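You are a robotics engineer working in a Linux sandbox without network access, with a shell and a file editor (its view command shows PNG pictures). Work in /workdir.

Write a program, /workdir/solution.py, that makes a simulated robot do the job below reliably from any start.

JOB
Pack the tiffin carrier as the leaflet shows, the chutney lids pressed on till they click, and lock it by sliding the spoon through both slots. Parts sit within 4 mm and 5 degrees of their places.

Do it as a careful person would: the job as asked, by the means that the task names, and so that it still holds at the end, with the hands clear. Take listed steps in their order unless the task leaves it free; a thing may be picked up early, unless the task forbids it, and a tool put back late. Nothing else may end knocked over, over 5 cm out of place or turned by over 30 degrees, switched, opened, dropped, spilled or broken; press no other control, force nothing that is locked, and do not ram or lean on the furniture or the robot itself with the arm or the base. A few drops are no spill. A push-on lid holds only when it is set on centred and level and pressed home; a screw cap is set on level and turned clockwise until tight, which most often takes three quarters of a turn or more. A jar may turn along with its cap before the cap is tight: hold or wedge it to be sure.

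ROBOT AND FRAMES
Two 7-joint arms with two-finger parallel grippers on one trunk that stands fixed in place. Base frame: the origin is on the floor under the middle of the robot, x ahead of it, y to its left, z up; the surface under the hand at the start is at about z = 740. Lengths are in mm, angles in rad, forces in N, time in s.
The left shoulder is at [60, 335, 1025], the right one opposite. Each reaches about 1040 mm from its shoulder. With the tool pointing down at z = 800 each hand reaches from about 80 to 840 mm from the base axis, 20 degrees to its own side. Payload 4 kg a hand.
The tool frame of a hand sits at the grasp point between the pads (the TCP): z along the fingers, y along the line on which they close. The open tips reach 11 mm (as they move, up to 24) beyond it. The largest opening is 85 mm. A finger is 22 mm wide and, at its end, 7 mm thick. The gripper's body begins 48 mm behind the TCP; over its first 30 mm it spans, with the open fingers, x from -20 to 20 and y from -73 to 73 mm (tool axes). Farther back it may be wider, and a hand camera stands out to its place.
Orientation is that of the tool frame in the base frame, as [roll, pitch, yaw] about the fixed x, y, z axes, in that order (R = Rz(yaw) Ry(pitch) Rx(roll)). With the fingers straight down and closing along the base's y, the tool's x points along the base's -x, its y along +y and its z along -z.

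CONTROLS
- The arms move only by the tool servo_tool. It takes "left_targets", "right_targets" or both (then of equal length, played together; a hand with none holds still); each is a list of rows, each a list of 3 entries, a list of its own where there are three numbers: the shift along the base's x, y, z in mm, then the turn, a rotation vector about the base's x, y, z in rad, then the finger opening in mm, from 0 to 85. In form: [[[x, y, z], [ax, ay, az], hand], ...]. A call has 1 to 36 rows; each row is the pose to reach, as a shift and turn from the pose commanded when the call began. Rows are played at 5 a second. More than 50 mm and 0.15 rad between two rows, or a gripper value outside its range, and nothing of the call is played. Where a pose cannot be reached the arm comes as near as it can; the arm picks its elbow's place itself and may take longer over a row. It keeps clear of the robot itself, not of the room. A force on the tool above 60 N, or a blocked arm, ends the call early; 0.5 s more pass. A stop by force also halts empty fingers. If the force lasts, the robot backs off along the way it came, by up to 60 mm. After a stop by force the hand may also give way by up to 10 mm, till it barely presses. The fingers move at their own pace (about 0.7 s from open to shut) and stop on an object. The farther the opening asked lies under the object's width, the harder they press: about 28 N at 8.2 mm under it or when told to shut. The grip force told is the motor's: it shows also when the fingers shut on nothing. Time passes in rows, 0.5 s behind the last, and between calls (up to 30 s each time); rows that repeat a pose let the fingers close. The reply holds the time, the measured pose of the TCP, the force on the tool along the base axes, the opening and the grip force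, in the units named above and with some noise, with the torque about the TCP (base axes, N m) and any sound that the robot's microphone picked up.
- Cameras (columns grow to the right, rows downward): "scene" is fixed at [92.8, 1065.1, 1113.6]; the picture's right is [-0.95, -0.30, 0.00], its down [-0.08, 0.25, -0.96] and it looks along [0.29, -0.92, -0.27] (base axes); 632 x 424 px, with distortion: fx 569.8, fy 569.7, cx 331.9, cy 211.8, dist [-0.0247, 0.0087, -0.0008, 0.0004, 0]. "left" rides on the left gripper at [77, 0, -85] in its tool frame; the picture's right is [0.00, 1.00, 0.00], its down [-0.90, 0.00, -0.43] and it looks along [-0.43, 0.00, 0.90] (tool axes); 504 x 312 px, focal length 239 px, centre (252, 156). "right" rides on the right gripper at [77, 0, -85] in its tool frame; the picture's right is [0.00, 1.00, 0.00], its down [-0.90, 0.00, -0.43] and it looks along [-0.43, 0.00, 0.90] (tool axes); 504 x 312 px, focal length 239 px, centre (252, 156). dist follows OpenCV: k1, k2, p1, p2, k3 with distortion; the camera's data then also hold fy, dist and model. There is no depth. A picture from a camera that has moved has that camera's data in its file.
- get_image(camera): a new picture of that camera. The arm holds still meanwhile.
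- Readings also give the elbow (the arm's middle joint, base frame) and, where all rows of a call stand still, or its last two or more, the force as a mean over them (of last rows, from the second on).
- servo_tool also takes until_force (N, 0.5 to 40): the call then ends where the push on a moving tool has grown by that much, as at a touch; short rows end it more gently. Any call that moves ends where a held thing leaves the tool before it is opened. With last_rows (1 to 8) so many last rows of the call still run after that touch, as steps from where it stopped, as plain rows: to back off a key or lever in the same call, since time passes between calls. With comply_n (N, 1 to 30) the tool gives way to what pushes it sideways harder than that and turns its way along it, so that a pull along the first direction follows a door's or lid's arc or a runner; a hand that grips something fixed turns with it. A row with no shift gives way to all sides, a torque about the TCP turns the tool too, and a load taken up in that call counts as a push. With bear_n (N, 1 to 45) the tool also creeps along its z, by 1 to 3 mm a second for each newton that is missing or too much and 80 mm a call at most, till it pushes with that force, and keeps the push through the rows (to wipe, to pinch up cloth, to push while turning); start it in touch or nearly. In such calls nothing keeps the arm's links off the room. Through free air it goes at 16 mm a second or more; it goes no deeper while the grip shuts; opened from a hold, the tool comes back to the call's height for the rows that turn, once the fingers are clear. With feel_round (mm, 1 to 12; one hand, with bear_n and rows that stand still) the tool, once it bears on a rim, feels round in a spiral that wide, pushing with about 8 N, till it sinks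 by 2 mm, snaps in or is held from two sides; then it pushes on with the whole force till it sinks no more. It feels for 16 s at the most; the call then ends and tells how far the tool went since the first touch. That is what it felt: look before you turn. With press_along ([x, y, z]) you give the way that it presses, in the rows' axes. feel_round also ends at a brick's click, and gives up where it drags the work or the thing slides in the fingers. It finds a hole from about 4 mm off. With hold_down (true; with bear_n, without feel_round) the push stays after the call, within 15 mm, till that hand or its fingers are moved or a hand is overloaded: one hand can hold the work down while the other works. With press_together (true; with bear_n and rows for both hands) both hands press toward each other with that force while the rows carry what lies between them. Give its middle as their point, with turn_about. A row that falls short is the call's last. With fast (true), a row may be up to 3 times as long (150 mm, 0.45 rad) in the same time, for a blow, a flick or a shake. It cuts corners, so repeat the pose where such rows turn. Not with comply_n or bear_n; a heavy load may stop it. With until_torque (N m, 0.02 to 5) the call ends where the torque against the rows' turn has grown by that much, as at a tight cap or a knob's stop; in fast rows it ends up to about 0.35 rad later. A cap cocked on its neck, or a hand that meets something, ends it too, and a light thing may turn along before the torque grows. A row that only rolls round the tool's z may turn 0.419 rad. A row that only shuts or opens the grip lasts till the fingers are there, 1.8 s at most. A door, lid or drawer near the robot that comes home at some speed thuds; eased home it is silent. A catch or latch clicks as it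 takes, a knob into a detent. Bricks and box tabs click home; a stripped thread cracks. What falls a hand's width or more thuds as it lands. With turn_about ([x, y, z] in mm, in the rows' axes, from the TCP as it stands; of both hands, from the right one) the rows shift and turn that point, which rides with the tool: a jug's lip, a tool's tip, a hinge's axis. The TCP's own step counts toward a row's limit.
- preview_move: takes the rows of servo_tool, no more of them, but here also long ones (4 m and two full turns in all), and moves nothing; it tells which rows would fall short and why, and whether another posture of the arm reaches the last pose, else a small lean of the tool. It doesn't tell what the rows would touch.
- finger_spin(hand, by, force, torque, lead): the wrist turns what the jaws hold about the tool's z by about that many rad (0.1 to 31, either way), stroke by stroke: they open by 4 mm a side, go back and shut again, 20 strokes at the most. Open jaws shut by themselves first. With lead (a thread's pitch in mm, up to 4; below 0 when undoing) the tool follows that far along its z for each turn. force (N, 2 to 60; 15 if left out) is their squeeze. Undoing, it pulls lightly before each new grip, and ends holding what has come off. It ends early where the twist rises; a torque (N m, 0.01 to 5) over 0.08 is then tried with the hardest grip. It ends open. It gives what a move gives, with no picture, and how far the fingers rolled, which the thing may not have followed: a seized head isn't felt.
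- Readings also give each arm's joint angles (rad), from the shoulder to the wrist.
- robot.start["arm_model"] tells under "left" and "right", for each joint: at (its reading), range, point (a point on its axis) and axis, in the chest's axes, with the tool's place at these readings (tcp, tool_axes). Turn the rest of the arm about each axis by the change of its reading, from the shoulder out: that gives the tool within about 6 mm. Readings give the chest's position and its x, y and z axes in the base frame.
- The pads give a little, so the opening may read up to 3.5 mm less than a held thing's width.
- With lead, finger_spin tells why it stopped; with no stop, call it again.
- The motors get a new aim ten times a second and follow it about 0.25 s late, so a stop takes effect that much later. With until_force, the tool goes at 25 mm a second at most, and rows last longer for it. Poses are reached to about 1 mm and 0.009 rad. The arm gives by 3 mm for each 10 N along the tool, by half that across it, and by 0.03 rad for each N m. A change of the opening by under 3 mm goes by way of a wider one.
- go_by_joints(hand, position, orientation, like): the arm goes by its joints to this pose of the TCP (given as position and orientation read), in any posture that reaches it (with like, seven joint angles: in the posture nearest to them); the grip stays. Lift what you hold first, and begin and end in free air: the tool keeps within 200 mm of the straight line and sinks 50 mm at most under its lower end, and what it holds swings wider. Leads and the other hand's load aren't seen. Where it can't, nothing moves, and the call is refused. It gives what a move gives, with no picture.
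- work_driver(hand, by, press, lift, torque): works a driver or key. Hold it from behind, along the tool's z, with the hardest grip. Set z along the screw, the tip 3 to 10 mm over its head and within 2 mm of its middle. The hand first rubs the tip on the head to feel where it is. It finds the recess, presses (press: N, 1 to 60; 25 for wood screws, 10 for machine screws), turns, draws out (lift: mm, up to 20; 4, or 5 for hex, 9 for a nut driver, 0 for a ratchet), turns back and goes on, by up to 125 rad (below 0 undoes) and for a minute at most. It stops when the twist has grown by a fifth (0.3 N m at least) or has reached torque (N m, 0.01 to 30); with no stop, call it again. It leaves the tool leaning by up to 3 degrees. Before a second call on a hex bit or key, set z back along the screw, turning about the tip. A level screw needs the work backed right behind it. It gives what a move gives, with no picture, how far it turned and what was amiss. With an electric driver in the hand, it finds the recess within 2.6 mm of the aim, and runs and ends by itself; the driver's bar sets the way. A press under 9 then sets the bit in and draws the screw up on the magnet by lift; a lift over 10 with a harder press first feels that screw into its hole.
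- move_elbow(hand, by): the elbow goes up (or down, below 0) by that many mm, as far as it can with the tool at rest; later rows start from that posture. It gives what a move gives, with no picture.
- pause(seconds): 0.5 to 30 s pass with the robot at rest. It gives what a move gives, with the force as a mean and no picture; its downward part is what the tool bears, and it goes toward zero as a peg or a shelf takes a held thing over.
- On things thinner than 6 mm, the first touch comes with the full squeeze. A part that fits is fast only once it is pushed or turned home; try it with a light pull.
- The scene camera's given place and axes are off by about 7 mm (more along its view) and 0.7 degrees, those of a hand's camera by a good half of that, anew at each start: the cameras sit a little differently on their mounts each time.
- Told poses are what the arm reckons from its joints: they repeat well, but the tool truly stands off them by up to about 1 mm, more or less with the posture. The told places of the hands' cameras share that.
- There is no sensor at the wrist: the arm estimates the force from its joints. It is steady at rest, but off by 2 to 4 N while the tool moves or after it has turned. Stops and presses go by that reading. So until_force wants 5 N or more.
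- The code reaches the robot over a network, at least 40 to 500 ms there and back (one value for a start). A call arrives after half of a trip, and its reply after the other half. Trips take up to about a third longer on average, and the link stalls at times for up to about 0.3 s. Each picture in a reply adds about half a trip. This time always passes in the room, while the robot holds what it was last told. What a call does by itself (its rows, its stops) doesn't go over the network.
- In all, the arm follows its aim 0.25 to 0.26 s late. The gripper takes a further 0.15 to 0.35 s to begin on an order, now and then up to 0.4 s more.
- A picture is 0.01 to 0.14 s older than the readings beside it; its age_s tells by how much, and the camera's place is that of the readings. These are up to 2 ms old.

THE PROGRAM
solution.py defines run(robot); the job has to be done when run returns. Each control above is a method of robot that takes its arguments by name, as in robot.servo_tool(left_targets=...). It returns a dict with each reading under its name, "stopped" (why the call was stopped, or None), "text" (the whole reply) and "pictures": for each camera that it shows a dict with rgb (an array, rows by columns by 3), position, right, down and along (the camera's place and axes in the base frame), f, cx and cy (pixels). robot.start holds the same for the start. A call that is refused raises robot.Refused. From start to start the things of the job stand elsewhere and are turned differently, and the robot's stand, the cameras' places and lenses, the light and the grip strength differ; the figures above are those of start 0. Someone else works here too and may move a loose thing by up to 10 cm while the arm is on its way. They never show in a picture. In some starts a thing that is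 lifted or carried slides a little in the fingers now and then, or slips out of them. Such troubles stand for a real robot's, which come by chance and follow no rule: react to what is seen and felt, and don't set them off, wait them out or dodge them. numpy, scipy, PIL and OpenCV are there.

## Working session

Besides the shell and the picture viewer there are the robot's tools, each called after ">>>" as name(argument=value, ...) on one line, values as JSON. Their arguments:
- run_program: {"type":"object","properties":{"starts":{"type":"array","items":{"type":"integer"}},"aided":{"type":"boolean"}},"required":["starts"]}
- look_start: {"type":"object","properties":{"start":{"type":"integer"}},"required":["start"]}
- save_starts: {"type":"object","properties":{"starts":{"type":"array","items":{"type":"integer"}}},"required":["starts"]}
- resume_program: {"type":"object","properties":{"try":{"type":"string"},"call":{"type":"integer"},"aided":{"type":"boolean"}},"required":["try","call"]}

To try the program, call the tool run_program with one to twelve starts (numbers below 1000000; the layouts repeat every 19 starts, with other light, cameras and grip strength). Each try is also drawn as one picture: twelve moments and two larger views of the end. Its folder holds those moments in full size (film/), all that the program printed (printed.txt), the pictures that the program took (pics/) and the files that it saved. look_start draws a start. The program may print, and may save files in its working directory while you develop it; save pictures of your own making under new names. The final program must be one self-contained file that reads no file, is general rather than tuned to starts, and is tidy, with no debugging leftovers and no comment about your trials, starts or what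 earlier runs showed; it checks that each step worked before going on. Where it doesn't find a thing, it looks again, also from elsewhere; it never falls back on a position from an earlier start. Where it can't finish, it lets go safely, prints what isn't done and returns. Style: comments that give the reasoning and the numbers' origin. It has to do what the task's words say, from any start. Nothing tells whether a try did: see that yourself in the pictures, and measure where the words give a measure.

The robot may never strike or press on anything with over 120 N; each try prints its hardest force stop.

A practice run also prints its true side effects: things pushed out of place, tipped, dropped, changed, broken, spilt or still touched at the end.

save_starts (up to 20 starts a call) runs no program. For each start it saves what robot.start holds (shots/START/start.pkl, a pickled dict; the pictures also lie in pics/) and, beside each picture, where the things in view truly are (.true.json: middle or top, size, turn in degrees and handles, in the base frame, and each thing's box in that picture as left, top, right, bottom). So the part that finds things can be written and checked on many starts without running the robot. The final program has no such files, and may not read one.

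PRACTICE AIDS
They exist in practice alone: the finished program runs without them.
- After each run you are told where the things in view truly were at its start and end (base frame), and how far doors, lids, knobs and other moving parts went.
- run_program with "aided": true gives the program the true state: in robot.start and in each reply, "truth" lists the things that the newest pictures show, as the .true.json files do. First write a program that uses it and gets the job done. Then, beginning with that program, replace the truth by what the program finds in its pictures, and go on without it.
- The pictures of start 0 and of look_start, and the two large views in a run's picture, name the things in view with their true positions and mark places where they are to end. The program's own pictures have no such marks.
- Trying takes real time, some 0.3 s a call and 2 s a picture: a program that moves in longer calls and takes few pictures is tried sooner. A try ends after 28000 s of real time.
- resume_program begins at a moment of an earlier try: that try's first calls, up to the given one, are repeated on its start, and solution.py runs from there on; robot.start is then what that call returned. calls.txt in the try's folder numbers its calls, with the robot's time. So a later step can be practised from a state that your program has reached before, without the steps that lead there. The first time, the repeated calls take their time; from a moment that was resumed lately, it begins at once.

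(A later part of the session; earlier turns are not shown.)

```bash
cd /workdir && cat src/i_bench.py src/j_plan.py
```

```text
# ---------------------------------------------------------------- what stands where

WHITE_TRAY, RED_TRAY = (138, 148), (154, 174)  # half sizes
TO_THE_RIGHT = -np.pi / 2
CELL = 5.0  # of the height map


class Bench:
    """The things on the table, as last seen."""

    def __init__(self):
        self.frame, self.cover, self.spoon = make_frame(), make_cover(), make_spoon()
        self.tins = {colour: make_tin(colour) for colour in DIVIDERS}
        self.pakodas = [copy.copy(pakoda) for pakoda in [make_pakoda()] * 6]
        self.eggs = [copy.copy(egg) for egg in [make_egg()] * 2]
        self.pots = {colour: make_pot(colour) for colour in ("green", "red")}
        self.caps = {colour: make_cap(colour) for colour in self.pots}
        self.loose = [*self.tins.values(), self.cover, self.spoon, *self.pakodas, *self.eggs,
                      *self.pots.values(), *self.caps.values()]
        self.packed = [self.frame]
        self.top = self.frame  # the uppermost steel part in the frame
        self.trays = {}
        self.fixed = np.zeros((0, 3))

    def obstacles(self, *without):
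        parts = [part for part in self.loose + self.packed if part.pose and part not in without]
        return np.concatenate([self.fixed] + [part.pose @ part.surface for part in parts])

    def floor(self, p):
        on_tray = any((abs(pose.inv @ p)[:2] < size).all() for size, pose in self.trays.items())
        return TRAY if on_tray else TABLE

    def resting(self, part, pose):
        return Pose.flat([*pose.p[:2], self.floor(pose.p) - part.bottom], pose.yaw)

    def over_dividers(self, hand, opening):
        """A hand pose, raised so far that the fingers clear the dividers of the uppermost tin."""
        return hand + max(0, self.top.pose.p[2] + self.top.finger_floor - lowest(hand, opening)) * Z

    def heights(self, load=None, berth=0, more=None):
        """A function that tells how high things stand within 20 mm of given points.
        The frame counts as a pillar of radius `berth`."""
        def cells(points):
            return tuple(np.clip((points[:, :2] + [200, 900]) / CELL, 0, [259, 379]).astype(int).T)

        points = self.obstacles(load) if more is None else np.concatenate([self.obstacles(load), more])
        if berth and self.frame.pose:
            pillar = lathe(*[(radius, UPRIGHT_TOP) for radius in range(10, berth, 20)])
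            points = np.concatenate([points, self.frame.pose @ pillar])
        grid = np.full((260, 380), TRAY + TIN_HEIGHT)  # as high as a tin, should one have been moved
        np.maximum.at(grid, cells(points), points[:, 2])
        grid = cv2.dilate(grid, np.ones((9, 9)))
        return lambda points: grid[cells(points)]

    def note_trays(self, views):
        for size in (WHITE_TRAY, RED_TRAY):
            rim = tray_rim(*size)
            fittings = white_tray_fittings() if size == WHITE_TRAY else rim[:0]
            edges = np.concatenate([rim, fittings])
            surface = np.concatenate([edges, tray_rim(*np.add(size, 2)), tray_rim(*np.add(size, -2))])[:, 0]
            tray = Part("tray", surface, 1, model=lambda eye: edges[::5])
            guesses = [Pose.flat(p + TABLE * Z, yaw) for yaw in angles(4, 4)
                       for p in find_anywhere(views, Pose.flat(TABLE * Z, yaw) @ rim, 1)]
            self.trays[size] = max((tray.sight(views, guess, 6, 2 * DEG) for guess in guesses), key=score_of)[0]
            self.fixed = np.concatenate([self.fixed, self.trays[size] @ tray.surface])

    def note_leaflet(self, views, sheet):
        """The sheet is 460 wide, and stands where the views agree on what its plane shows."""
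        pitch = 4
        flats = [flatten(view, sheet, pitch) for view in views]
        agreement = sum((a * b * m * n)[:60].sum(0) for (a, m), (b, n) in itertools.combinations(flats, 2))
        agreement = np.minimum(agreement / np.percentile(agreement, 70), 1)
        first = np.convolve(agreement, np.ones(460 // pitch), "valid").argmax()
        cells = np.dstack(np.meshgrid(np.arange(first - 6, first + 460 // pitch + 6, 2), np.arange(0, 78, 2)))
        self.fixed = np.concatenate([self.fixed, sheet_points(sheet, cells, pitch).reshape(-1, 3)])

    def note_all(self, views):
        self.note_steel(views)
        self.note_spoon(views)
        self.note_coloured(views)

    def note_steel(self, views):
        """Find the frame with what is packed in it, and the tins and lid that are still loose."""
        def sightings(part, z):
            radius, height = rims.get(part, (TIN_RADIUS - TIN_WALL / 2, TIN_HEIGHT))
            places = find_anywhere(views, ring(radius, z + height), 6)
            return [part.sight(views, Pose(p + z * Z), 4, np.pi) for p in places]

        def with_marks(part, model, found):
            """The rims look alike, so what sets a part apart counts once more."""
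            return [(pose, score and score + search_edges(part.shown_in(views, pose), model, pose, 2, 1)[1])
                    for pose, score in found]

        rims = {self.frame: (72.5, 6), self.cover: (TIN_RADIUS, COVER_TOP)}
        rise = self.top.pose.p[2] - TABLE if self.top.pose else 0
        stacks = with_marks(self.top, lambda eye: self.bare_uprights(eye) - rise * Z, sightings(self.top, TABLE + rise))
        self.shift_stack(max(stacks, key=score_of)[0])
        marks = {tin: fittings_model(colour) for colour, tin in self.tins.items()}
        marks[self.cover] = lambda eye: ring(KNOB_RADIUS, KNOB_TOP)
        found = {part: [(pose, score * (apart(pose.p, self.frame.pose.p) > 120))
                        for pose, score in with_marks(part, model, sightings(part, TRAY))]
                 for part, model in marks.items() if part in self.loose}
        choices = [choice for choice in itertools.product(*found.values())
                   if all(apart(a.p, b.p) > 100 for (a, _), (b, _) in itertools.combinations(choice, 2))]
        for part, (pose, _) in zip(found, max(choices, key=lambda choice: sum(map(score_of, choice)), default=())):
            part.pose = facing(self.resting(part, pose), TO_THE_RIGHT)

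    def bare_uprights(self, eye):
        covered = 12 if self.top is self.frame else self.top.pose.p[2] - TABLE + self.top.top
        return upright_edges(eye, min(covered, 172))

    def note_spoon(self, views):
        if self.spoon in self.loose:
            on_rests = self.trays[WHITE_TRAY] @ Pose.flat((113, 0, 17), -np.pi / 2)
            self.spoon.pose = self.spoon.sight(views, on_rests, 4, 2 * DEG)[0]

    def sightings(self, part, views, z):
        """Everything in the views that could be this coloured part standing at about this height."""
        found = []
        middle = z + (part.top - part.bottom) / 2
        for p in find_patches(views, part.tint, middle, 0.45 * part.radius, 1.3 * part.radius):
            pose, score = part.sight(views, Pose([*p[:2], z - part.bottom]), 8, np.pi, rise=2)
            inside = pose @ ring(0.55 * part.radius, 0.75 * part.top)[:, 0]
            seen = np.concatenate([sample(view.chroma, view.project(inside))[view.sees(inside)] for view in views])
            if score > 0.4 and len(seen):
                seen = seen[np.argsort(np.linalg.norm(seen, axis=1))[len(seen) // 2:]].mean(0)
                if min([*TINTS.values(), (0.08, 0.04)], key=lambda tint: apart(seen, tint)) == part.tint:
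                    found.append((pose, score))
        return found

    def note_coloured(self, views):
        """Give each loose coloured part the best sighting that no other part explains better."""
        parts = [part for part in self.loose if part.tint]
        found = [(score, name, pose) for name, part in {part.name: part for part in parts}.items()
                 for pose, score in self.sightings(part, views, TABLE + 2)
                 if apart(pose.p, self.frame.pose.p) > TIN_RADIUS + 10]
        for part in parts:
            part.pose = None
        for score, name, pose in sorted(found, key=lambda entry: -entry[0]):
            waiting = [part for part in parts if part.name == name and not part.pose]
            if waiting and all(apart(part.pose.p, pose.p) > 22 for part in parts if part.pose):
                waiting[0].pose = self.resting(waiting[0], pose)

    def note_packed(self, part):
        self.loose.remove(part)
        self.packed.append(part)

    def shift_stack(self, pose):
        """The uppermost steel part was seen at this pose; all that is packed went with it."""
        pose = Pose.flat([*pose.p[:2], self.top.pose.p[2] if self.top.pose else TABLE], pose.yaw)
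        if self.top.pose:
            pose = facing(pose, self.top.pose.yaw)
            shift = pose @ self.top.pose.inv
            for part in self.packed:
                part.pose = shift @ part.pose
        self.top.pose = pose

    def note_stack(self, views, span=8):
        """Bring the frame and its contents up to date from close views."""
        pose, score = self.top.sight(views, self.top.pose, span, span / 100, rise=1)
        if score < self.top.least_score:
            raise Trouble("the frame is not where it was")
        self.shift_stack(pose)
        if self.top is not self.frame:
            self.frame.pose = fit_edges(views, self.bare_uprights, self.frame.pose, [0.5, 0.5, 0.01, 1e-4, 1e-4, 0.007])


def facing(pose, yaw):
    """Of a pose and its twin half a turn away, the one that is nearer to this yaw."""
    return pose @ Pose.flat((0, 0, 0), np.pi * (abs(wrap(pose.yaw - yaw)) > np.pi / 2))


# ---------------------------------------------------------------- planning

HOVER = 50.0  # the last look is taken this far above a grip or a place

# `take` is the hand's pose in the part's axes, `goal` the part's pose where it is let go.
Plan = namedtuple("Plan", "cost arm grip take goal")


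def crowding(arm, hand, width, obstacles, lift):
    """The cost of a hand pose: 0 with room to spare, infinite if blocked or out of reach."""
    if not (arm.reaches(hand) and arm.reaches(hand + lift * Z)):
        return np.inf
    room = clearance(hand, width + 5, obstacles)
    return 24 / room - 2 if room > 0.8 else np.inf


def nearby(points, p):
    return points[apart(points, p) < 120 + 0.9 * (points[:, 2] - TABLE)]


def ways_to_take(arm, part, pose, grip, obstacles):
    """(cost, hand pose in the part's axes) for each way to apply a grip."""
    floor = TABLE if pose.p[2] + part.bottom < TRAY - 2 else TRAY
    if lowest(pose @ grip.hand, grip.width) < floor:
        return [(np.inf, grip.hand)]
    distrust = sum(12 * np.exp(-np.linalg.norm(turn_vector(grip.hand.R @ failed.hand.R.T)) / 0.3)
                   for failed in part.failed_grips)
    takes = [spin @ grip.hand for spin in part.spins]
    return [(distrust + crowding(arm, pose @ take, grip.width, obstacles, HOVER + 20), take) for take in takes]


def ways_to_put(arm, part, grips, places, obstacles, finger_floor=0.0):
    """For each grip that serves: its cost, the grip, and its (cost, part pose) choices.

    The fingers stay above `finger_floor`; the part drops what is then left of the way.
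    """
    obstacles, found = nearby(obstacles, places[0].p), []
    lift = max(obstacles[apart(obstacles, places[0].p) < 120, 2].max(initial=0) + 30 - places[0].p[2], HOVER + 20)
    for grip in grips:
        if found and grip.cost > min(entry[0] for entry in found) + 12:
            break
        drop = max(0, finger_floor - lowest(places[0] @ grip.hand, grip.width))
        goals = [place @ spin + drop * Z for place in places for spin in part.spins]
        goals = [(crowding(arm, goal @ grip.hand, grip.width, obstacles, lift), goal) for goal in goals]
        goals = [(grip.cost + cost + drop, goal) for cost, goal in goals if cost < np.inf]
        if goals:
            found.append((min(cost for cost, _ in goals), grip, goals))
    return sorted(found, key=lambda entry: entry[0])


def plan_transfer(arm, part, pose, puts, obstacles):
    """The cheapest way for one arm to take the part at `pose` to one of `puts`."""
    obstacles = nearby(obstacles, pose.p)
    best = Plan(np.inf, arm, None, None, None)
    for least, grip, goals in puts:
        if least >= best.cost:
            break
        takes = [(cost, take, arm.winding(pose @ take))
                 for cost, take in ways_to_take(arm, part, pose, grip, obstacles) if least + cost < best.cost]
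        for put_cost, goal in goals if takes else ():
            winding = arm.winding(goal @ grip.hand)
            for take_cost, take, first_winding in takes:
                cost = take_cost + put_cost + 0.3 * abs(winding - first_winding)
                if cost < best.cost:
                    best = Plan(cost, arm, grip, take, goal @ grip.hand @ take.inv)
    return best


def best_transfer(part, pose, puts, obstacles):
    return min((plan_transfer(arm, part, pose, puts[arm], obstacles) for arm in puts), key=lambda plan: plan.cost)


def free_spots(bench, part, count=4):
    """Roomy places on the white tray, which lies between the arms."""
    spots = bench.trays[WHITE_TRAY] @ [(x, y, 4) for x in range(-90, 91, 10) for y in range(-100, 101, 10)]
    obstacles = bench.obstacles(part)
    room = np.array([apart(obstacles, spot).min() for spot in spots])
    for _ in range(count):
        spot = spots[room.argmax()]
        if room.max() > part.radius + 8:
            yield np.array([*spot[:2], TRAY - part.bottom])
        room[apart(spots, spot) < 45] = 0


def easy_grips(arm, part, obstacles, count=20):
    obstacles = nearby(obstacles, part.pose.p)
    costs = [grip.cost + min(cost for cost, _ in ways_to_take(arm, part, part.pose, grip, obstacles))
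             for grip in part.grips]
    return [part.grips[k] for k in sorted(np.argsort(costs)[:count]) if costs[k] < np.inf]


def plan_move(bench, part, puts):
    """The next transfer of a part: straight to its place if one arm can do that with ease,
    else to a free spot from where it can be gripped anew."""
    obstacles = bench.obstacles(part)
    best = best_transfer(part, part.pose, puts, obstacles)
    direct, detour = True, 6.0
    easiest = min((put[0][0] for put in puts.values() if put), default=np.inf)
    if best.cost > easiest + detour and part.tint:
        total = best.cost
        grips = {arm: easy_grips(arm, part, obstacles) for arm in puts}
        yaws = [0] if part.turns == ROUND else angles(180, 45)[1:]
        for spot, yaw in itertools.product(free_spots(bench, part), yaws):
            pose = Pose.flat(spot, yaw)
            aside = {arm: ways_to_put(arm, part, grips[arm], [pose], obstacles) for arm in puts}
            plan = best_transfer(part, part.pose, aside, obstacles)
            if plan.cost + detour + easiest < total - 0.5:
                cost = plan.cost + detour + best_transfer(part, pose, puts, obstacles).cost
                if cost < total:
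                    best, total, direct = plan, cost, False
    if best.cost == np.inf:
        raise Trouble(f"no way to grip and place the {part.name}")
    return best, direct
```

```bash
cd /workdir && cat src/k_hands.py src/k_threader.py
```

```text
# ---------------------------------------------------------------- looking, taking, putting

class Hands:
    """The two arms at the bench. One works at a time while the other waits to the side."""

    def __init__(self, robot, bench):
        self.bench = bench
        self.left, self.right = self.arms = Arm(robot, "left"), Arm(robot, "right")
        self.arm = self.left

    def get_ready(self):
        """Calibrate both cameras on the leaflet and find everything on the table."""
        for arm in self.arms:
            arm.follow([arm.pose, arm.pose + (arm.home.p[2] - arm.pose.p[2]) * Z], 150)
        for arm in self.arms:
            arm.unwind(arm.home)
        sheet, leaning, downward = None, [], []
        for arm, place, bearing in ((self.right, [500, -10, 1080], 32 * DEG), (self.left, [480, 220, 1080], -15 * DEG)):
            lean = Pose(place, turn(np.cross(-Z, level(bearing)) * 42 * DEG))
            views = []
            for yaw in (45, 135, 225, 315):
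                arm.move(lean @ hand_pose((0, 0, 0), bearing + yaw * DEG), FAST)
                views.append(arm.look())
            overview = self.overview(arm)
            arm.mount, sheet = calibrate(views + overview, sheet or find_leaflet(views))
            leaning, downward = leaning + views, downward + overview
            arm.unwind(arm.home)
        self.bench.note_leaflet(leaning + downward, sheet)
        self.bench.note_trays(downward)
        self.bench.note_all(downward)

    def overview(self, arm, shift=0.0):
        """Three pictures from 440 mm up that cover this arm's half of the table."""
        views = []
        stations = ((130, 1), (440, 1), (280, 0)) if arm is self.left else ((-40, 1), (-320, 1), (-170, 0))
        for y, straight_down in stations:
            hand = hand_pose((0, 0, 0), np.pi, -CAMERA_TILT * straight_down)
            arm.move(hand + ([475 + shift, y + shift, 1180] - hand @ MOUNT.p), FAST)
            views.append(arm.look())
        return views

    def survey(self, shift):
        views = []
        for arm in sorted(self.arms, key=lambda arm: arm is not self.arm):
            self.use(arm)
            self.travel(Pose([400, 200 * arm.sign, 1080], arm.home.R))
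            arm.set_grip(85)
            views += self.overview(arm, shift)
        self.bench.note_all(views)

    def use(self, arm):
        if arm is not self.arm:
            self.park()
            self.arm = arm

    def park(self):
        self.travel(self.arm.home)
        if abs(self.arm.joints[2]) > 0.6:  # the elbow has wandered to the side
            self.arm.unwind(self.arm.home)

    def lift_needed(self, arm, hand, heights, opening):
        """How much higher the hand must be to clear all things by 20 mm, and to keep the
        wrist 265 mm from the shoulder, which is as close as the elbow lets it come."""
        points = hand_points(opening)
        if arm.load:
            points = np.concatenate([points, arm.held @ arm.load.surface])
        points = hand @ points
        wrist = arm.wrist(hand)
        folded = np.sqrt(265 ** 2 - apart(wrist, 0) ** 2) - wrist[2] if apart(wrist, 0) < 265 else 0
        return max(0, folded, (heights(points) + 20 - points[:, 2]).max())

    def travel(self, goal, descend=True):
        """Rise, cross over as low as is safe, and come straight down to the goal."""
        arm = self.arm
        heights = self.bench.heights(arm.load, berth=140)
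        way = arm.between(arm.pose, goal, level_load=bool(arm.load) and arm.load.turns != 1)
        zs = np.array([pose.p[2] + self.lift_needed(arm, pose, heights, arm.opening) for pose in way])
        zs = maximum_filter1d(zs, 3, mode="nearest")
        zs = np.minimum(np.maximum.accumulate(zs), np.maximum.accumulate(zs[::-1])[::-1])
        way = [Pose([*pose.p[:2], z], pose.R) for pose, z in zip(way, zs)]
        if zs[0] > arm.pose.p[2] + 3:
            arm.move(way[0])
        arm.follow([arm.pose] + way, FAST)
        arm.raise_elbow()
        if descend and zs[-1] > goal.p[2] + 1:
            arm.move(goal)

    def viewpoint(self, arms, point, eyes, obstacles=None):
        """The handiest arm and hand pose to look at a point from one of these (cost, place) pairs."""
        heights = self.bench.heights(more=obstacles)
        choices = []
        for arm, (cost, eye), yaw in itertools.product(arms, eyes, angles(180, 15)[1:]):
            hand = aimed(eye, point, yaw)
            above = Pose([*hand.p[:2], max(hand.p[2], 1030)], hand.R)
            if arm.reaches(hand, 1.5) and arm.reaches(above, 1.5) and not self.lift_needed(arm, hand, heights, 85.0):
                choices.append((cost + abs(arm.winding(hand) - arm.winding(arm.pose)) + 4 * (arm is not self.arm)
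                                + abs(apart(arm.wrist(hand), 0) - 450) / 100 + 6 * hand.tilt, arm, hand))
        if not choices:
            raise Trouble("neither hand can look there")
        return min(choices, key=lambda choice: choice[0])[1:]

    def look_at(self, point, eyes):
        arm, hand = self.viewpoint(self.arms, point, eyes)
        self.use(arm)
        self.travel(hand + 30 * Z, descend=False)
        arm.grip = 85.0
        arm.move(hand)
        arm.set_grip(85)
        return arm.look()

    def look_down(self, point, height):
        """A picture from above a point, as nearly straight above as an arm gets."""
        shifts = [0 * Z] + [50 * level(angle) for angle in angles(180, 60)[1:]]
        return self.look_at(point, [(apart(shift, 0) / 25 + lift / 30, point + shift + (height + lift) * Z)
                                    for shift in shifts for lift in (0, 70, 150)])

    def inspect(self, part):
        """Look closely at a loose part; also from the side, if it may lie at a slope."""
        view = self.look_down(part.pose.p + part.top * Z, 200 + part.radius)
        guess = Pose.flat(part.pose.p, part.pose.yaw, np.mean(part.dips))
        pose, score = part.sight([view], guess, 10, np.pi if part.tint else 0.15)
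        if score >= part.least_score and len(part.dips) > 1:
            view = self.look_at(pose.p, [(abs(skew) * 10 + way / 30, pose.p + way * (level(pose.yaw + side + skew) + Z))
                                         for side in (-np.pi / 2, np.pi / 2) for skew in angles(40, 20) for way in (130, 200)])
            seen = part.sight([view], pose, 6, 0.0, dip=0.3)[0]
            dip = part.refine(part.shown_in([view], seen), Pose(seen.p, pose.R), [2, 2, 2, 0.001, 0.3, 0.001])[0].dip
            pose = Pose.flat(pose.p, pose.yaw, min(part.dips, key=lambda rest: abs(rest - dip)))
        if score < part.least_score:
            raise Trouble(f"the {part.name} is not where it was")
        part.pose = pose

    def take(self, part, plan):
        """Grip a part and lift it clear."""
        self.use(plan.arm)
        arm, width = plan.arm, plan.grip.width
        room = clearance(part.pose @ plan.take, width + 5, self.bench.obstacles(part))
        self.travel(part.pose @ plan.take + HOVER * Z, descend=False)
        arm.set_grip(width + 5 + np.clip(1.5 * (room - 2), 0, 12))
        arm.move(part.pose @ plan.take + HOVER * Z)
        pose, score = part.sight([arm.look()], part.pose, 6, 0.0)
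        if score < part.least_score:
            raise Trouble(f"the {part.name} is not where it was")
        part.pose = Pose.flat(pose.p, pose.yaw + wrap(part.pose.yaw - pose.yaw) / 2, part.pose.dip)
        part.failed_grips = part.failed_grips + [plan.grip]  # until the part is up
        if arm.feel_to(part.pose @ plan.take) > 3:
            raise Trouble(f"the fingers met something above the {part.name}")
        arm.set_grip(width - part.squeeze)
        if not arm.grip + 1.5 < arm.opening < width + 5:
            raise Trouble(f"the fingers did not close on the {part.name}")
        # The pads centre the part between them; in the other two directions the hand's miss remains.
        miss = (arm.pose.inv @ part.pose.p - plan.take.inv.p) * [1, 0, 1]
        arm.load, arm.held = part, plan.take.inv + miss
        arm.move(arm.pose + HOVER * Z, 60)
        part.failed_grips.pop()

    def check_load(self):
        """See how the part sits in the fingers now; it may have slid. Returns the view past it."""
        arm, part = self.arm, self.arm.load
        view = arm.look()
        pose, score = part.sight_held(view, view.tool @ arm.held)
        if score < 0.12:
            raise Trouble(f"the {part.name} has shifted in the fingers")
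        arm.held = view.tool.inv @ pose
        return view.past(pose @ part.surface)

    def look_past_load(self, hand):
        """See the stack from near this hand pose, from where the load hides little of it.
        The two arms' reckonings differ by up to 4 mm, so the one that carries has to look."""
        arm, top = self.arm, self.bench.top
        view = self.check_load()
        rim = top.pose @ ring(UPRIGHT_OUT, top.top * (top is not self.bench.frame))[:, 0]

        def shown(shift):
            view.camera = (hand + shift) @ arm.mount
            return arm.reaches(hand + shift) + view.sees(rim).mean() - apart(view.camera.p, top.pose.p) / 400

        self.travel(hand + max((x * X + y * Y for x in range(-180, 181, 20) for y in range(-180, 181, 20)), key=shown))
        self.bench.note_stack([self.check_load()])

    def let_go(self, wider=7.0):
        arm = self.arm
        arm.load.pose = arm.pose @ arm.held
        arm.load = arm.held = None
        arm.set_grip(arm.opening + wider)
        arm.move(arm.pose + HOVER * Z, 50)

    def set_down(self, pose):
        arm = self.arm
        self.travel(pose @ arm.held.inv + HOVER * Z)
        arm.feel_to(pose @ arm.held.inv, near=6)
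        self.let_go(10)

    def nudge(self, part, plan):
        """Pinch a part in the uppermost tin lightly and slide it to where the plan has it."""
        self.use(plan.arm)
        arm, bench, width = plan.arm, self.bench, plan.grip.width
        place = bench.top.pose.inv @ Pose([*plan.goal.p[:2], part.pose.p[2]], plan.goal.R)
        self.travel(part.pose @ plan.take + HOVER * Z, descend=False)
        arm.set_grip(width + 7)
        arm.move(part.pose @ plan.take + HOVER * Z, 70)
        bench.note_stack([arm.look()], 4)
        if arm.feel_to(bench.over_dividers(part.pose @ plan.take, width)) < 3.5:
            arm.set_grip(width - 6)
            part.pose = bench.top.pose @ place
            arm.feel_to(bench.over_dividers(part.pose @ plan.take, width))
            arm.set_grip(width + 7)
        arm.move(arm.pose + HOVER * Z, 50)

    def get_clear(self):
        """After trouble: set a held part back where it came from, and draw the hand up."""
        arm = self.arm
        arm.settle()
        if arm.load and arm.opening > arm.grip + 1.5:
            self.set_down(arm.load.pose)
        else:
            arm.load = arm.held = None
            arm.set_grip(max(arm.grip, arm.opening + 4))
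            arm.move(arm.pose + HOVER * Z, 50)


# ---------------------------------------------------------------- threading the spoon

TIP_HOME = -92.5  # where the leaflet shows the spoon's tip, along the frame's x
BOWL_X, BOWL_WIDTH = 89.5, 32.0


def spoon_at(tip):
    """The spoon's pose in the frame, on the slots' axis with its tip at this x."""
    return Pose((tip - SPOON_TIP, 0, SLOT_Z))


class Threader:
    """The slots leave the spoon's bar 2.3 mm to each side, and a miss tips the carrier before
    it is felt. So the holding hand's camera sets the spoon straight from above, and the other
    hand's camera sets its height from the side and sees whether the carrier stays put."""

    def __init__(self, hands):
        self.hands, self.bench, self.arm = hands, hands.bench, hands.arm
        self.watcher = next(arm for arm in hands.arms if arm is not hands.arm)
        self.frame = self.seen = self.bench.frame.pose
        self.carrier = closed_carrier_model(self.frame.inv @ self.bench.cover.pose)

    def hand_at(self, tip):
        return self.frame @ spoon_at(tip) @ self.arm.held.inv

    def post_watch(self):
        swept = np.concatenate([self.hand_at(tip) @ hand_points(40.0) for tip in range(-90, 100, 20)])
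        point = self.frame @ (20, 0, SLOT_Z)
        eyes = [(abs(abs(bearing) - 115) / 8 + abs(rise - 80) / 15 + way / 15,
                 point + way * level(self.frame.yaw + bearing * DEG) + rise * Z)
                for bearing in (*range(-145, -70, 10), *range(75, 150, 10)) for way in (210, 240) for rise in (80, 115)]
        hand = self.hands.viewpoint([self.watcher], point, eyes, swept)[1]
        self.watcher.set_grip(85)
        self.watcher.unwind(hand + 90 * Z)
        self.watcher.follow([self.watcher.pose, hand], 100)

    def dismiss_watch(self):
        if apart(self.watcher.pose.p, self.watcher.home.p) > 10:
            self.watcher.follow([self.watcher.pose, self.watcher.pose + 90 * Z], 100)
            self.watcher.unwind(self.watcher.home)

    def watch(self, span=2):
        """Measure how the spoon sits in the hand. Returns how far the slots have moved along
        the spoon's way since the last look."""
        arm, spoon = self.arm, self.bench.spoon
        view = self.watcher.look()
        before = self.seen
        guess = search_edges([view], self.carrier, before, 10, 1.0)[0]
        self.seen = fit_edges([view], self.carrier, guess, [3, 3, 3, 0.002, 0.002, 0.002])
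        view.camera = self.frame @ self.seen.inv @ view.camera
        arm.settle()
        guess = arm.pose @ arm.held
        grip = guess.inv @ arm.pose.p * X
        droops = [guess @ Pose.flat(grip - slid * Z, 0, -droop * DEG) @ Pose(-grip)
                  for slid in np.arange(-2, span + 0.1) for droop in np.arange(-1, span - 0.9, 0.4)]
        guess = max((search_edges([view], spoon_model, pose, 0, 1.0, blur=1.0) for pose in droops), key=score_of)[0]
        pose, score = spoon.refine([view], guess, [1, 0.01, 3, 0.001, 0.03, 0.0001])
        if score < spoon.least_score:
            raise Trouble("the spoon can't be made out from the side")
        arm.held = arm.pose.inv @ pose
        return (before.inv @ (self.seen @ (SLOT_Z * Z)))[0]

    def enter(self, face):
        """Bring the tip through the slot whose face stands at this x."""
        arm = self.arm
        for y, z in ((0, 0), (0, 1.8), (0, -1.8), (2.5, 0), (-2.5, 0), (0, 3.5), (0, -3.5)):
            arm.feel_to(self.hand_at(face + 6))
            self.watch()
            shift = self.frame.R @ (0, y, z)
            arm.move(self.hand_at(face + 4) + shift, 20)
            left = arm.feel_to(self.hand_at(face - 7) + shift)
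            if self.watch() > -2.5 and left < 2:
                return
        raise Trouble("the spoon's tip does not find the slot")

    def thread(self):
        hands, arm = self.hands, self.arm
        try:
            self.watch(10)
            hands.check_load()
            self.enter(UPRIGHT_OUT)
            self.enter(-UPRIGHT_IN)
            # As far as the pads allow, 3 mm short of the upright.
            pads = arm.held.inv @ hand_points(arm.opening)
            arm.feel_to(self.hand_at(UPRIGHT_OUT + 3 + SPOON_TIP - pads[pads[:, 2] < 25, 0].min()))
        except Trouble:
            if arm.opening > arm.grip + 1:
                arm.feel_to(self.hand_at(UPRIGHT_OUT + 25))
            raise
        self.bench.spoon.pose = arm.pose @ arm.held
        self.bench.note_packed(arm.load)
        arm.load = None
        arm.set_grip(BOWL_WIDTH + 12)
        arm.move(arm.pose + self.frame.R @ (30 * X) + HOVER * Z, 60)
```

```bash
cd /workdir && cat src/l_job.py dev/hooks.py dev/x3.py
```

```text
# ---------------------------------------------------------------- the job

FRAME_FLOOR, STACK_PITCH, CAP_SEAT = 6.0, 52.0, 24.5


class Packer:
    def __init__(self, robot):
        self.robot = robot
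        self.bench = Bench()
        self.hands = Hands(robot, self.bench)

    def look_at_stack(self):
        view = self.hands.look_down(self.bench.frame.pose @ (UPRIGHT_TOP * Z), 140)
        self.bench.note_stack([view])
        return view

    def ways_in(self, part, grips, places):
        """For each arm, the ways to put a part at one of these places on the stack's top."""
        top = self.bench.top
        finger_floor = top.pose.p[2] + top.finger_floor
        return {arm: ways_to_put(arm, part, grips, [top.pose @ place for place in places],
                                 self.bench.obstacles(part), finger_floor) for arm in self.hands.arms}

    def fetch(self, parts, places):
        """Take the handiest of like parts so that it can be put at one of these places.
        Returns it, and where to let go of it in the axes of the stack's top."""
        hands, bench = self.hands, self.bench
        parts = [part for part in parts if part in bench.loose]
        if not all(part.pose for part in parts):
            raise Trouble(f"a {parts[0].name} is not to be seen")
        puts = self.ways_in(parts[0], parts[0].grips, places)
        part = min(parts, key=lambda part: best_transfer(part, part.pose, puts, bench.obstacles(part)).cost)
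        for _ in range(3):
            hands.inspect(part)
            plan, direct = plan_move(bench, part, puts)
            hands.take(part, plan)
            if direct:
                return part, bench.top.pose.inv @ plan.goal
            hands.set_down(plan.goal)
            part.pose = bench.resting(part, part.pose)
        raise Trouble(f"no grip on the {part.name} serves")

    def stack(self, part):
        """Lower a tin or the lid over the uprights."""
        hands, bench = self.hands, self.bench
        rise = FRAME_FLOOR if bench.top is bench.frame else STACK_PITCH
        self.fetch([part], [Pose(rise * Z)])
        arm = hands.arm

        def hand_at(height):
            return bench.frame.pose @ Pose(height * Z) @ arm.held.inv

        seat = bench.top.pose.p[2] + rise - TABLE
        hands.look_past_load(hand_at(UPRIGHT_TOP + 30))
        arm.move(hand_at(UPRIGHT_TOP + 30))
        hands.check_load()
        arm.move(hand_at(UPRIGHT_TOP + 6))
        arm.settle()
        shifts = [bench.frame.pose.R @ (x * X) for x in (1.5, -1.5, 3, -3)]
        # Caught on an upright's top it would tip in the fingers before that is felt, so look once more.
        arm.feel_in(hand_at(UPRIGHT_TOP - 12), 2, shifts)
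        hands.check_load()
        arm.feel_in(hand_at(seat - 4), 9, shifts)
        hands.check_load()
        if abs((arm.pose @ arm.held).p[2] - TABLE - seat) > 4.5:
            raise Trouble(f"the {part.name} is not down on its seat")
        hands.let_go(12)
        bench.note_packed(part)
        bench.top = part
        part.pose = bench.frame.pose @ Pose(seat * Z)
        self.look_at_stack()

    def lower_in(self, parts, places):
        """Bring one of like parts down to one of these places in the uppermost tin, and return it."""
        hands, bench = self.hands, self.bench
        part, place = self.fetch(parts, places)
        arm = hands.arm

        def hand_there():
            hand = bench.top.pose @ Pose([*place.p[:2], places[0].p[2]], place.R) @ arm.held.inv
            return bench.over_dividers(hand, arm.opening)

        hands.travel(hand_there() + HOVER * Z, descend=False)
        bench.note_stack([hands.check_load()])
        arm.move(Pose([*hand_there().p[:2], arm.pose.p[2]], hand_there().R))
        arm.move(hand_there() + HOVER * Z, 70)
        bench.note_stack([hands.check_load()], 4)
        arm.move(hand_there() + (HOVER - 5) * Z)
        arm.feel_in(hand_there(), 4, [2.5 * level(angle) for angle in angles(180, 90)[1:]])
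        return part

    def fill(self, parts, places):
        """Put one of like parts into the uppermost tin."""
        part = self.lower_in(parts, places)
        self.hands.let_go()
        self.bench.note_packed(part)
        part.places = places

    def true_up(self):
        """See that all in the uppermost tin sits in its place, and nudge what doesn't."""
        hands, bench = self.hands, self.bench
        parts = [part for part in bench.packed[bench.packed.index(bench.top):] if part.places]
        for tries in range(4):
            view = self.look_at_stack().through(bench.top.pose @ ring(TIN_BORE, TIN_HEIGHT)[:, 0])
            errors = {}
            for part in parts:
                guess = Pose.flat([*part.pose.p[:2], (bench.top.pose @ part.places[0]).p[2]], part.pose.yaw)
                pose, score = part.sight([view], guess, 14, 0.3)
                if score < 0.3:
                    raise Trouble(f"a {part.name} is not in its place")
                part.pose = pose
                misses = [(bench.top.pose @ place).inv @ pose for place in part.places]
                errors[part] = min(max(apart(miss.p, 0) / 2.8, abs(miss.yaw) / (5 * DEG) * (part is bench.packed[-1] and part.turns == 1)) for miss in misses)
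            part = max(errors, key=errors.get, default=None)
            if not part or errors[part] < 1 or tries == 3:
                return
            plan = best_transfer(part, part.pose, self.ways_in(part, part.nudges, part.places), bench.obstacles(part))
            if plan.cost == np.inf:
                print("no nudge")
                return
            hands.nudge(part, plan)
            part.pose = plan.goal

    def close_pot(self, colour):
        """Set a pot's lid on and press, harder step by step, till it is heard to snap."""
        hands, bench = self.hands, self.bench
        cap, pot = bench.caps[colour], bench.pots[colour]
        for arm in hands.arms:
            arm.sounds = ""
        self.lower_in([cap], [Pose(bench.top.pose.inv @ pot.pose.p + CAP_SEAT * Z)])
        arm = hands.arm
        for force in (10, 18, 26):
            arm.servo([arm.pose] * 10, bear_n=force)
            snapped = "snap" in arm.sounds or "click" in arm.sounds
            if snapped:
                break
        arm.servo([arm.pose] * 10, bear_n=3)
        if not snapped:
            raise Trouble(f"the {cap.name} did not click")
        hands.let_go()
        bench.note_packed(cap)

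    def lock(self):
        """One hand slides the spoon through the slots while the other watches from the side."""
        hands, bench = self.hands, self.bench
        self.fetch([bench.spoon], [spoon_at(UPRIGHT_OUT + 25) + (TABLE - bench.top.pose.p[2]) * Z])
        arm = hands.arm
        hands.look_past_load(bench.frame.pose @ spoon_at(-UPRIGHT_OUT) @ arm.held.inv + 70 * Z)
        hands.travel(bench.frame.pose @ spoon_at(UPRIGHT_OUT + 25) @ arm.held.inv)
        threader = Threader(hands)
        try:
            threader.post_watch()
            threader.thread()
        finally:
            threader.dismiss_watch()

    def push_home(self):
        """Take the spoon by its bowl and slide it the rest of the way."""
        hands, bench = self.hands, self.bench
        spoon = bench.spoon
        for _ in range(4):
            view = hands.look_down(bench.frame.pose @ (20, 0, UPRIGHT_TOP), 200)
            bench.note_stack([view])
            guess = Pose(((bench.frame.pose.inv @ spoon.pose.p)[0], 0, SLOT_Z - SLOT_HALF_HEIGHT + 1.5))
            spoon.pose, score = spoon.sight([view], bench.frame.pose @ guess, 8, 0.0)
            way = TIP_HOME - (bench.frame.pose.inv @ spoon.pose @ (SPOON_TIP * X))[0]
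            if score < spoon.least_score:
                raise Trouble("the spoon is not to be seen in the slots")
            if abs(way) < 1.5:
                return
            choices = [(arm, bench.frame.pose @ guess @ pinch(BOWL_X * X, BOWL_WIDTH, 10, yaw).hand)
                       for arm in hands.arms for yaw in (0, np.pi)]
            arm, hand = min(choices, key=lambda choice: (not choice[0].reaches(choice[1]), choice[0] is not hands.arm))
            hands.use(arm)
            hands.travel(hand + HOVER * Z)
            arm.set_grip(BOWL_WIDTH + 14)
            arm.feel_to(hand)
            arm.set_grip(BOWL_WIDTH - 5)
            arm.feel_to(arm.pose + bench.frame.pose.R @ (way * X))
            arm.set_grip(BOWL_WIDTH + 14)
            arm.move(arm.pose + HOVER * Z, 60)
        raise Trouble("the spoon does not go home")

    def attempt(self, step, *arguments):
        """Do a step; after trouble, look at the whole table anew and go on from what is there."""
        for tries in range(5):
            try:
                if tries:
                    self.hands.get_clear()
                    self.hands.survey(25 * (tries % 3 - 1))
                return step(*arguments)
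            except (Trouble, self.robot.Refused) as trouble:
                print(trouble)
        raise Trouble("gave up")

    def steps(self):
        bench = self.bench
        sectors = [[Pose.flat(43 * level(angle) + TIN_FLOOR * Z, angle + flip) for flip in (0, np.pi)]
                   for angle in np.array([30, 150, 210, 330, 90, 270]) * DEG]
        nests = [[Pose.flat((x, 0, TIN_FLOOR - bench.eggs[0].bottom), np.pi / 2)] for x in (-25, 25)]
        fillings = {"red": [(bench.pakodas, places) for places in sectors],
                    "yellow": [(bench.eggs, places) for places in nests],
                    "green": [([pot], [Pose((x, 0, TIN_FLOOR))]) for x, pot in zip((-32, 32), bench.pots.values())]}
        steps = []
        for colour, filling in fillings.items():
            steps.append((self.stack, bench.tins[colour]))
            for parts, places in filling:
                steps += [(self.fill, parts, places), (self.true_up,)]
        return steps + [(self.close_pot, "green"), (self.close_pot, "red"), (self.stack, bench.cover), (self.lock,), (self.push_home,)]

    def pack(self):
        bench = self.bench
        self.hands.get_ready()
        bench.frame.pose = facing(bench.frame.pose, heading(self.hands.right.shoulder - bench.frame.pose.p))
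        for step in self.steps():
            self.attempt(*step)
        self.look_at_stack()
        self.hands.park()


def run(robot):
    Packer(robot).pack()


# ---- development hooks (not part of the final program)
import pickle as _pk, sys as _sys, time as _time, traceback as _tb
np.set_printoptions(precision=1, suppress=True, linewidth=200)
_S=dict(n=0,truth=[],t=0,calls=0,t0=_time.time());_logf=open('log.txt','w')
def _log(*a):
    _logf.write(f"{_S['t']:.0f}s c{_S['calls']} "+' '.join(str(x) for x in a)+'\n');_logf.flush()
_print=print
def print(*a): _log('PRINT',*a);_print(*a)
def _who(k=2,n=2): return '_'.join(_sys._getframe(j).f_code.co_name for j in range(k+n-1,k-1,-1)).replace('<','').replace('>','')
class _Robot:
    def __init__(s,r): s.r=r;s.start=r.start;s.Refused=r.Refused
    def __getattr__(s,n):
        def f(**k):
            rep=getattr(s.r,n)(**k);_S['calls']+=1;_S['t']=rep.get('time_s',_S['t']);_S['rep']=rep
            if n=='move_elbow': _log('ELBOW',np.array(rep[k['hand']+'_joint angles']))
            if n=='get_image': _S['truth']=rep.get('truth') or []
            if rep.get('stopped'): _log('STOP',rep['stopped'][:200])
            for key in rep:
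                if 'sound' in key or 'hear' in key or 'micro' in key: _log('SOUND',key,rep[key])
            if 'bear_n' in k or _S['calls']==1: _log('TEXT',list(rep.keys()) if _S['calls']==1 else '',' | '.join(l for l in rep['text'].split('\n') if not any(w in l for w in ('joint ang','elbow','chest','orientation')))[:900])
            return rep
        return f
_look0=Arm.look
def _look(self):
    v=_look0(self);rep=_S['rep']
    name=f"v{_S['n']:03d}_{self.side[0]}_{_who()}";_S['n']+=1
    _pk.dump(dict(rep['pictures'][self.side],w=self.opening,mp=self.mount.p,mR=self.mount.R,side=self.side,truth=rep.get('truth'),q=self.joints,t=_S['t'],state=_state()),open(name+'.pkl','wb'))
    v.name=name;_log('look',name,self.pose.p,_ypr(self.pose),'w',self.opening,'q3',self.joints[2].round(1))
    return v
Arm.look=_look
def _ypr(h): return (Rotation.from_matrix(h.R@FINGERS_DOWN.T).as_euler('ZYX')*[1,-1,1]/DEG).round().astype(int)
_NM={'frame':'frame','red tin':'red-b','yellow tin':'yellow-b','green tin':'green-b','tiffin lid':'tiffin lid','spoon':'spoon','pakoda':'pakoda','egg':'egg','red pot':'tomato','green pot':'mint','green pot lid':'green pot lid','red pot lid':'red pot lid'}
def _vs_truth(part,pose):
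    T=[t for t in _S['truth'] if _NM.get(part.name,'?') in t['name']]
    if not T: return ''
    t=min(T,key=lambda t:apart(pose.p,t['centre']));c=pose@(Z*t['size'][2]/2*(part.name not in('spoon','egg')))
    return f"err {c-t['centre']} yaw {wrap(pose.yaw/DEG-t['yaw'],360/min(part.turns,1000)):.1f} ttilt {t['tilt']} dip {pose.dip/DEG:.1f}"
_sight0=Part.sight
def _sight(self,views,guess,*a,**k):
    pose,score=_sight0(self,views,guess,*a,**k)
    if len(views)<=2:
        d=guess.inv@pose
        _log('  sight',self.name,f'{score:.2f}',pose.p,f'yaw {pose.yaw/DEG:.1f} tilt {pose.tilt/DEG:.1f} moved',pose.p-guess.p,turn_vector(d.R)/DEG,_vs_truth(self,pose))
    return pose,score
Part.sight=_sight
_held0=Part.sight_held
def _held(self,view,guess):
    pose,score=_held0(self,view,guess)
    _log('  held',self.name,f'{score:.2f} moved',pose.p-guess.p,_vs_truth(self,pose))
    return pose,score
Part.sight_held=_held
def _rel():
    B=_S['P'].bench;T=_S['truth'];top=[t for t in T if _NM[B.top.name] in t['name']]
    if not top: return
    F=facing(Pose.flat(top[0]['centre'],top[0]['yaw']*DEG),B.top.pose.yaw);out=[]
    for p in B.packed[B.packed.index(B.top)+1:]:
        Q=[t for t in T if _NM[p.name] in t['name'] and apart(p.pose.p,t['centre'])<20]
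        if Q and p.places:
            m=min(((F@q).inv@Pose.flat(Q[0]['centre'],Q[0]['yaw']*DEG) for q in p.places),key=lambda m:abs(m.yaw))
            out.append(f"({m.p[0]:.1f},{m.p[1]:.1f} {m.yaw/DEG:.0f}d z{Q[0]['centre'][2]:.0f} t{Q[0]['tilt']})")
    _log('REL',B.top.name,top[0]['centre'],top[0]['yaw'],top[0]['tilt'],*out)
def _wrapm(cls,name,after):
    f0=getattr(cls,name)
    def f(self,*a,**k):
        r=f0(self,*a,**k);after(self,r,*a);return r
    setattr(cls,name,f)
_wrapm(Arm,'feel_to',lambda s,r,*a:_log('  feel_to left',round(r,1),s.pose.p-a[0].p,'z',s.pose.p[2].round(1),'F',s.force))
_wrapm(Arm,'set_grip',lambda s,r,*a:a[0]<85 and _log('  grip',round(float(a[0]),1),'->',s.opening,s.reply[s.side+'_gripper_force'],'F',s.force))
_wrapm(Bench,'note_stack',lambda s,r,*a:_log('  frame',_vs_truth(s.frame,s.frame.pose)))
_wrapm(Packer,'look_at_stack',lambda s,r,*a:_rel())
_wrapm(Hands,'nudge',lambda s,r,*a:_log('NUDGED',a[0].name,a[1].goal.p-a[0].pose.p,round(wrap(a[1].goal.yaw-a[0].pose.yaw)/DEG,1),_ypr(a[1].take),round(a[1].cost,1)))
_wrapm(Hands,'inspect',lambda s,r,*a:_log('INSPECTED',a[0].name,_vs_truth(a[0],a[0].pose)))
def _watched(s,r,*a):
    p=s.arm.pose@s.arm.held;T={t['name']:(t['centre'],t['yaw'],t['tilt']) for t in _S['truth'] if 'spoon' in t['name'] or 'frame' in t['name']}
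    _log('WATCH moved',round(r,1),'seen',(s.frame.inv@s.seen)@(190*Z),'tip',(s.frame.inv@p)@(SPOON_TIP*X),'dip',round(p.dip/DEG,2),'held',s.arm.held.inv.p,round(s.arm.held.inv.dip/DEG,2),*T.values())
_wrapm(Threader,'watch',_watched)
_plan0=plan_move
def plan_move(*a):
    t=_time.time();p,d=_plan0(*a);_log('PLAN',a[1].name,p.arm.side,'direct' if d else 'RELAY',round(p.cost,1),_ypr(p.take),'goal',p.goal.p,f'{_time.time()-t:.1f}s real {_time.time()-_S["t0"]:.0f}');return p,d
def _parts(B): return [B.frame,*B.tins.values(),B.cover,B.spoon,*B.pakodas,*B.eggs,*B.pots.values(),*B.caps.values()]
def _state():
    P=_S['P'];B=P.bench;A=_parts(B);pr=lambda p:(p.p,p.R) if p else None
    return dict(places=[p.places and [pr(q) for q in p.places] for p in A],poses=[pr(p.pose) for p in A],packed=[A.index(p) for p in B.packed],top=A.index(B.top),trays={k:pr(v) for k,v in B.trays.items()},fixed=B.fixed.astype(np.float32),
        arms=[(pr(a.mount),a.bias.copy(),a.grip,A.index(a.load) if a.load else None,pr(a.held)) for a in P.hands.arms],arm=P.hands.arms.index(P.hands.arm),calls=_S['calls'])
def _restore(P,d):
    B=P.bench;A=_parts(B);po=lambda q:Pose(*q) if q else None
    for p,q in zip(A,d['poses']): p.pose=po(q)
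    for p,q in zip(A,d['places']): p.places=q and [Pose(*x) for x in q]
    B.packed=[A[k] for k in d['packed']];B.loose=[p for p in A if p not in B.packed];B.top=A[d['top']];B.trays={k:po(v) for k,v in d['trays'].items()};B.fixed=d['fixed'].astype(float)
    for a,(m,b,g,l,h) in zip(P.hands.arms,d['arms']): a.mount,a.bias,a.grip,a.load,a.held=po(m),b,g,(None if l is None else A[l]),po(h)
    P.hands.arm=P.hands.arms[d['arm']]
_init0=Packer.__init__
def _init(self,robot): _S['P']=self;_init0(self,robot)
Packer.__init__=_init
_run0=run
def run(robot):
    try: _main(_Robot(robot))
    except Exception: _log(_tb.format_exc());_print(_tb.format_exc()[-300:])
    _print('sim',_S['t'],'real',round(_time.time()-_S['t0']),'pics',_S['n'])
_main=_run0
def _tp(part):
    T=[t for t in _S['truth'] if _NM.get(part.name,'?') in t['name']]
    t=min(T,key=lambda t:apart(part.pose.p,t['centre']));return Pose.flat(np.array(t['centre'])-12*Z,t['yaw']*DEG),t['tilt']
def _d(a,b):
    m=a.inv@b;return f"({m.p[0]:.1f},{m.p[1]:.1f},{m.p[2]:.1f} {m.yaw/DEG:.0f}d)"
def _drops(P):
    H,B=P.hands,P.bench;rng=np.random.default_rng(1)
    def ease(p):
        return min((max(crowding(a,p.pose@pinch(7*Z,30,4.5,y+dy,pt).hand,45.,B.obstacles(p),70) for pt in(-.37,.37) for dy in(-.5,.5))+abs(apart(p.pose.p,a.shoulder)-430)/100,y,k) for k,a in enumerate(H.arms) for y in(0,np.pi))
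    part=min(B.pakodas,key=ease);H.inspect(part);_,side,k=ease(part);arm=H.arms[k];H.use(arm);yaw0=part.pose.yaw
    for c,pitch in [(7,0),(10,0),(12,0),(14,0),(6,21),(8.5,21),(11,21),(6,-21),(8.5,-21),(11,-21)]*2:
        if _S['t']>850: break
        try:
            part.failed_grips=[];aside=6*np.sign(pitch);e=c+5*abs(np.sin(pitch*DEG));w=30*np.sqrt(1-(e/24.5)**2)
            g=pinch((c+3)*Z,w,3,side,pitch*DEG,aside=aside)
            H.take(part,Plan(0,arm,g,g.hand,None));t0,_=_tp(part);w0=arm.opening;f0=arm.reply[arm.side+'_gripper_force']
            arm.take_in(P.robot.pause(seconds=6));arm.move(part.pose@g.hand+(18-c)*Z,60);arm.look();t1,tilt=_tp(part);w1=arm.opening
            H.let_go();v=arm.look();t2,tilt2=_tp(part)
            _log('DROP',c,pitch,'w',round(w,1),w0,w1,f0,'held',_d(t0+(18-c)*Z,t1),tilt,'land',_d(t1+(c-18)*Z,t2),tilt2)
            part.pose=part.sight([v],t2,4,0)[0];part.pose=Pose(part.pose.p,t2.R)
            if c in(7,10,12,8.5):
                off=np.array([rng.uniform(-4,4),rng.uniform(-4,4),0]);dy=-np.sign(wrap(t2.yaw-yaw0)+1e-3)*rng.uniform(3,10)*DEG;sq=rng.choice([6,10])
                g=pinch(21*Z,19,3,side,pitch*DEG,aside=8*np.sign(pitch));arm.set_grip(26);arm.feel_to(part.pose@g.hand);arm.set_grip(19-sq);w1=arm.opening;F=arm.force[2]
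                arm.feel_to(part.pose@Pose.flat(off,dy)@g.hand);arm.set_grip(34);arm.move(arm.pose+45*Z);v=arm.look();t3,_=_tp(part)
                _log('NUDGE',pitch,sq,w1,F,'want',_d(Pose(),Pose.flat(off,dy)),'got',_d(t2,t3));part.pose=t3
        except Trouble as e:
            _log('DROP',c,pitch,e);arm.load=None;arm.set_grip(50);arm.move(arm.pose+50*Z);arm.look();part.pose,tilt=_tp(part)
            if tilt>10: break
    H.park()
_steps0=Packer.steps
def _steps(self):
    S=_steps0(self);B=self.bench;k=_layout(B);_log('LAYOUT',k)
    if k in (3,6,7,9): return [(_drops,self)]
    out=[]
    for a,b in zip(S,S[1:]+[0]):
        if a[0] in (self.stack,self.lock,self.push_home): out.append(a)
        if a[0]==self.fill and a[1] is B.eggs and k in (1,2,5,8): out+=[a,b]
    return out
Packer.steps=_steps
_clear0=Hands.get_clear
def _clear(self):
    if _S['t']>900: raise RuntimeError('time')
    _clear0(self)
Hands.get_clear=_clear
```

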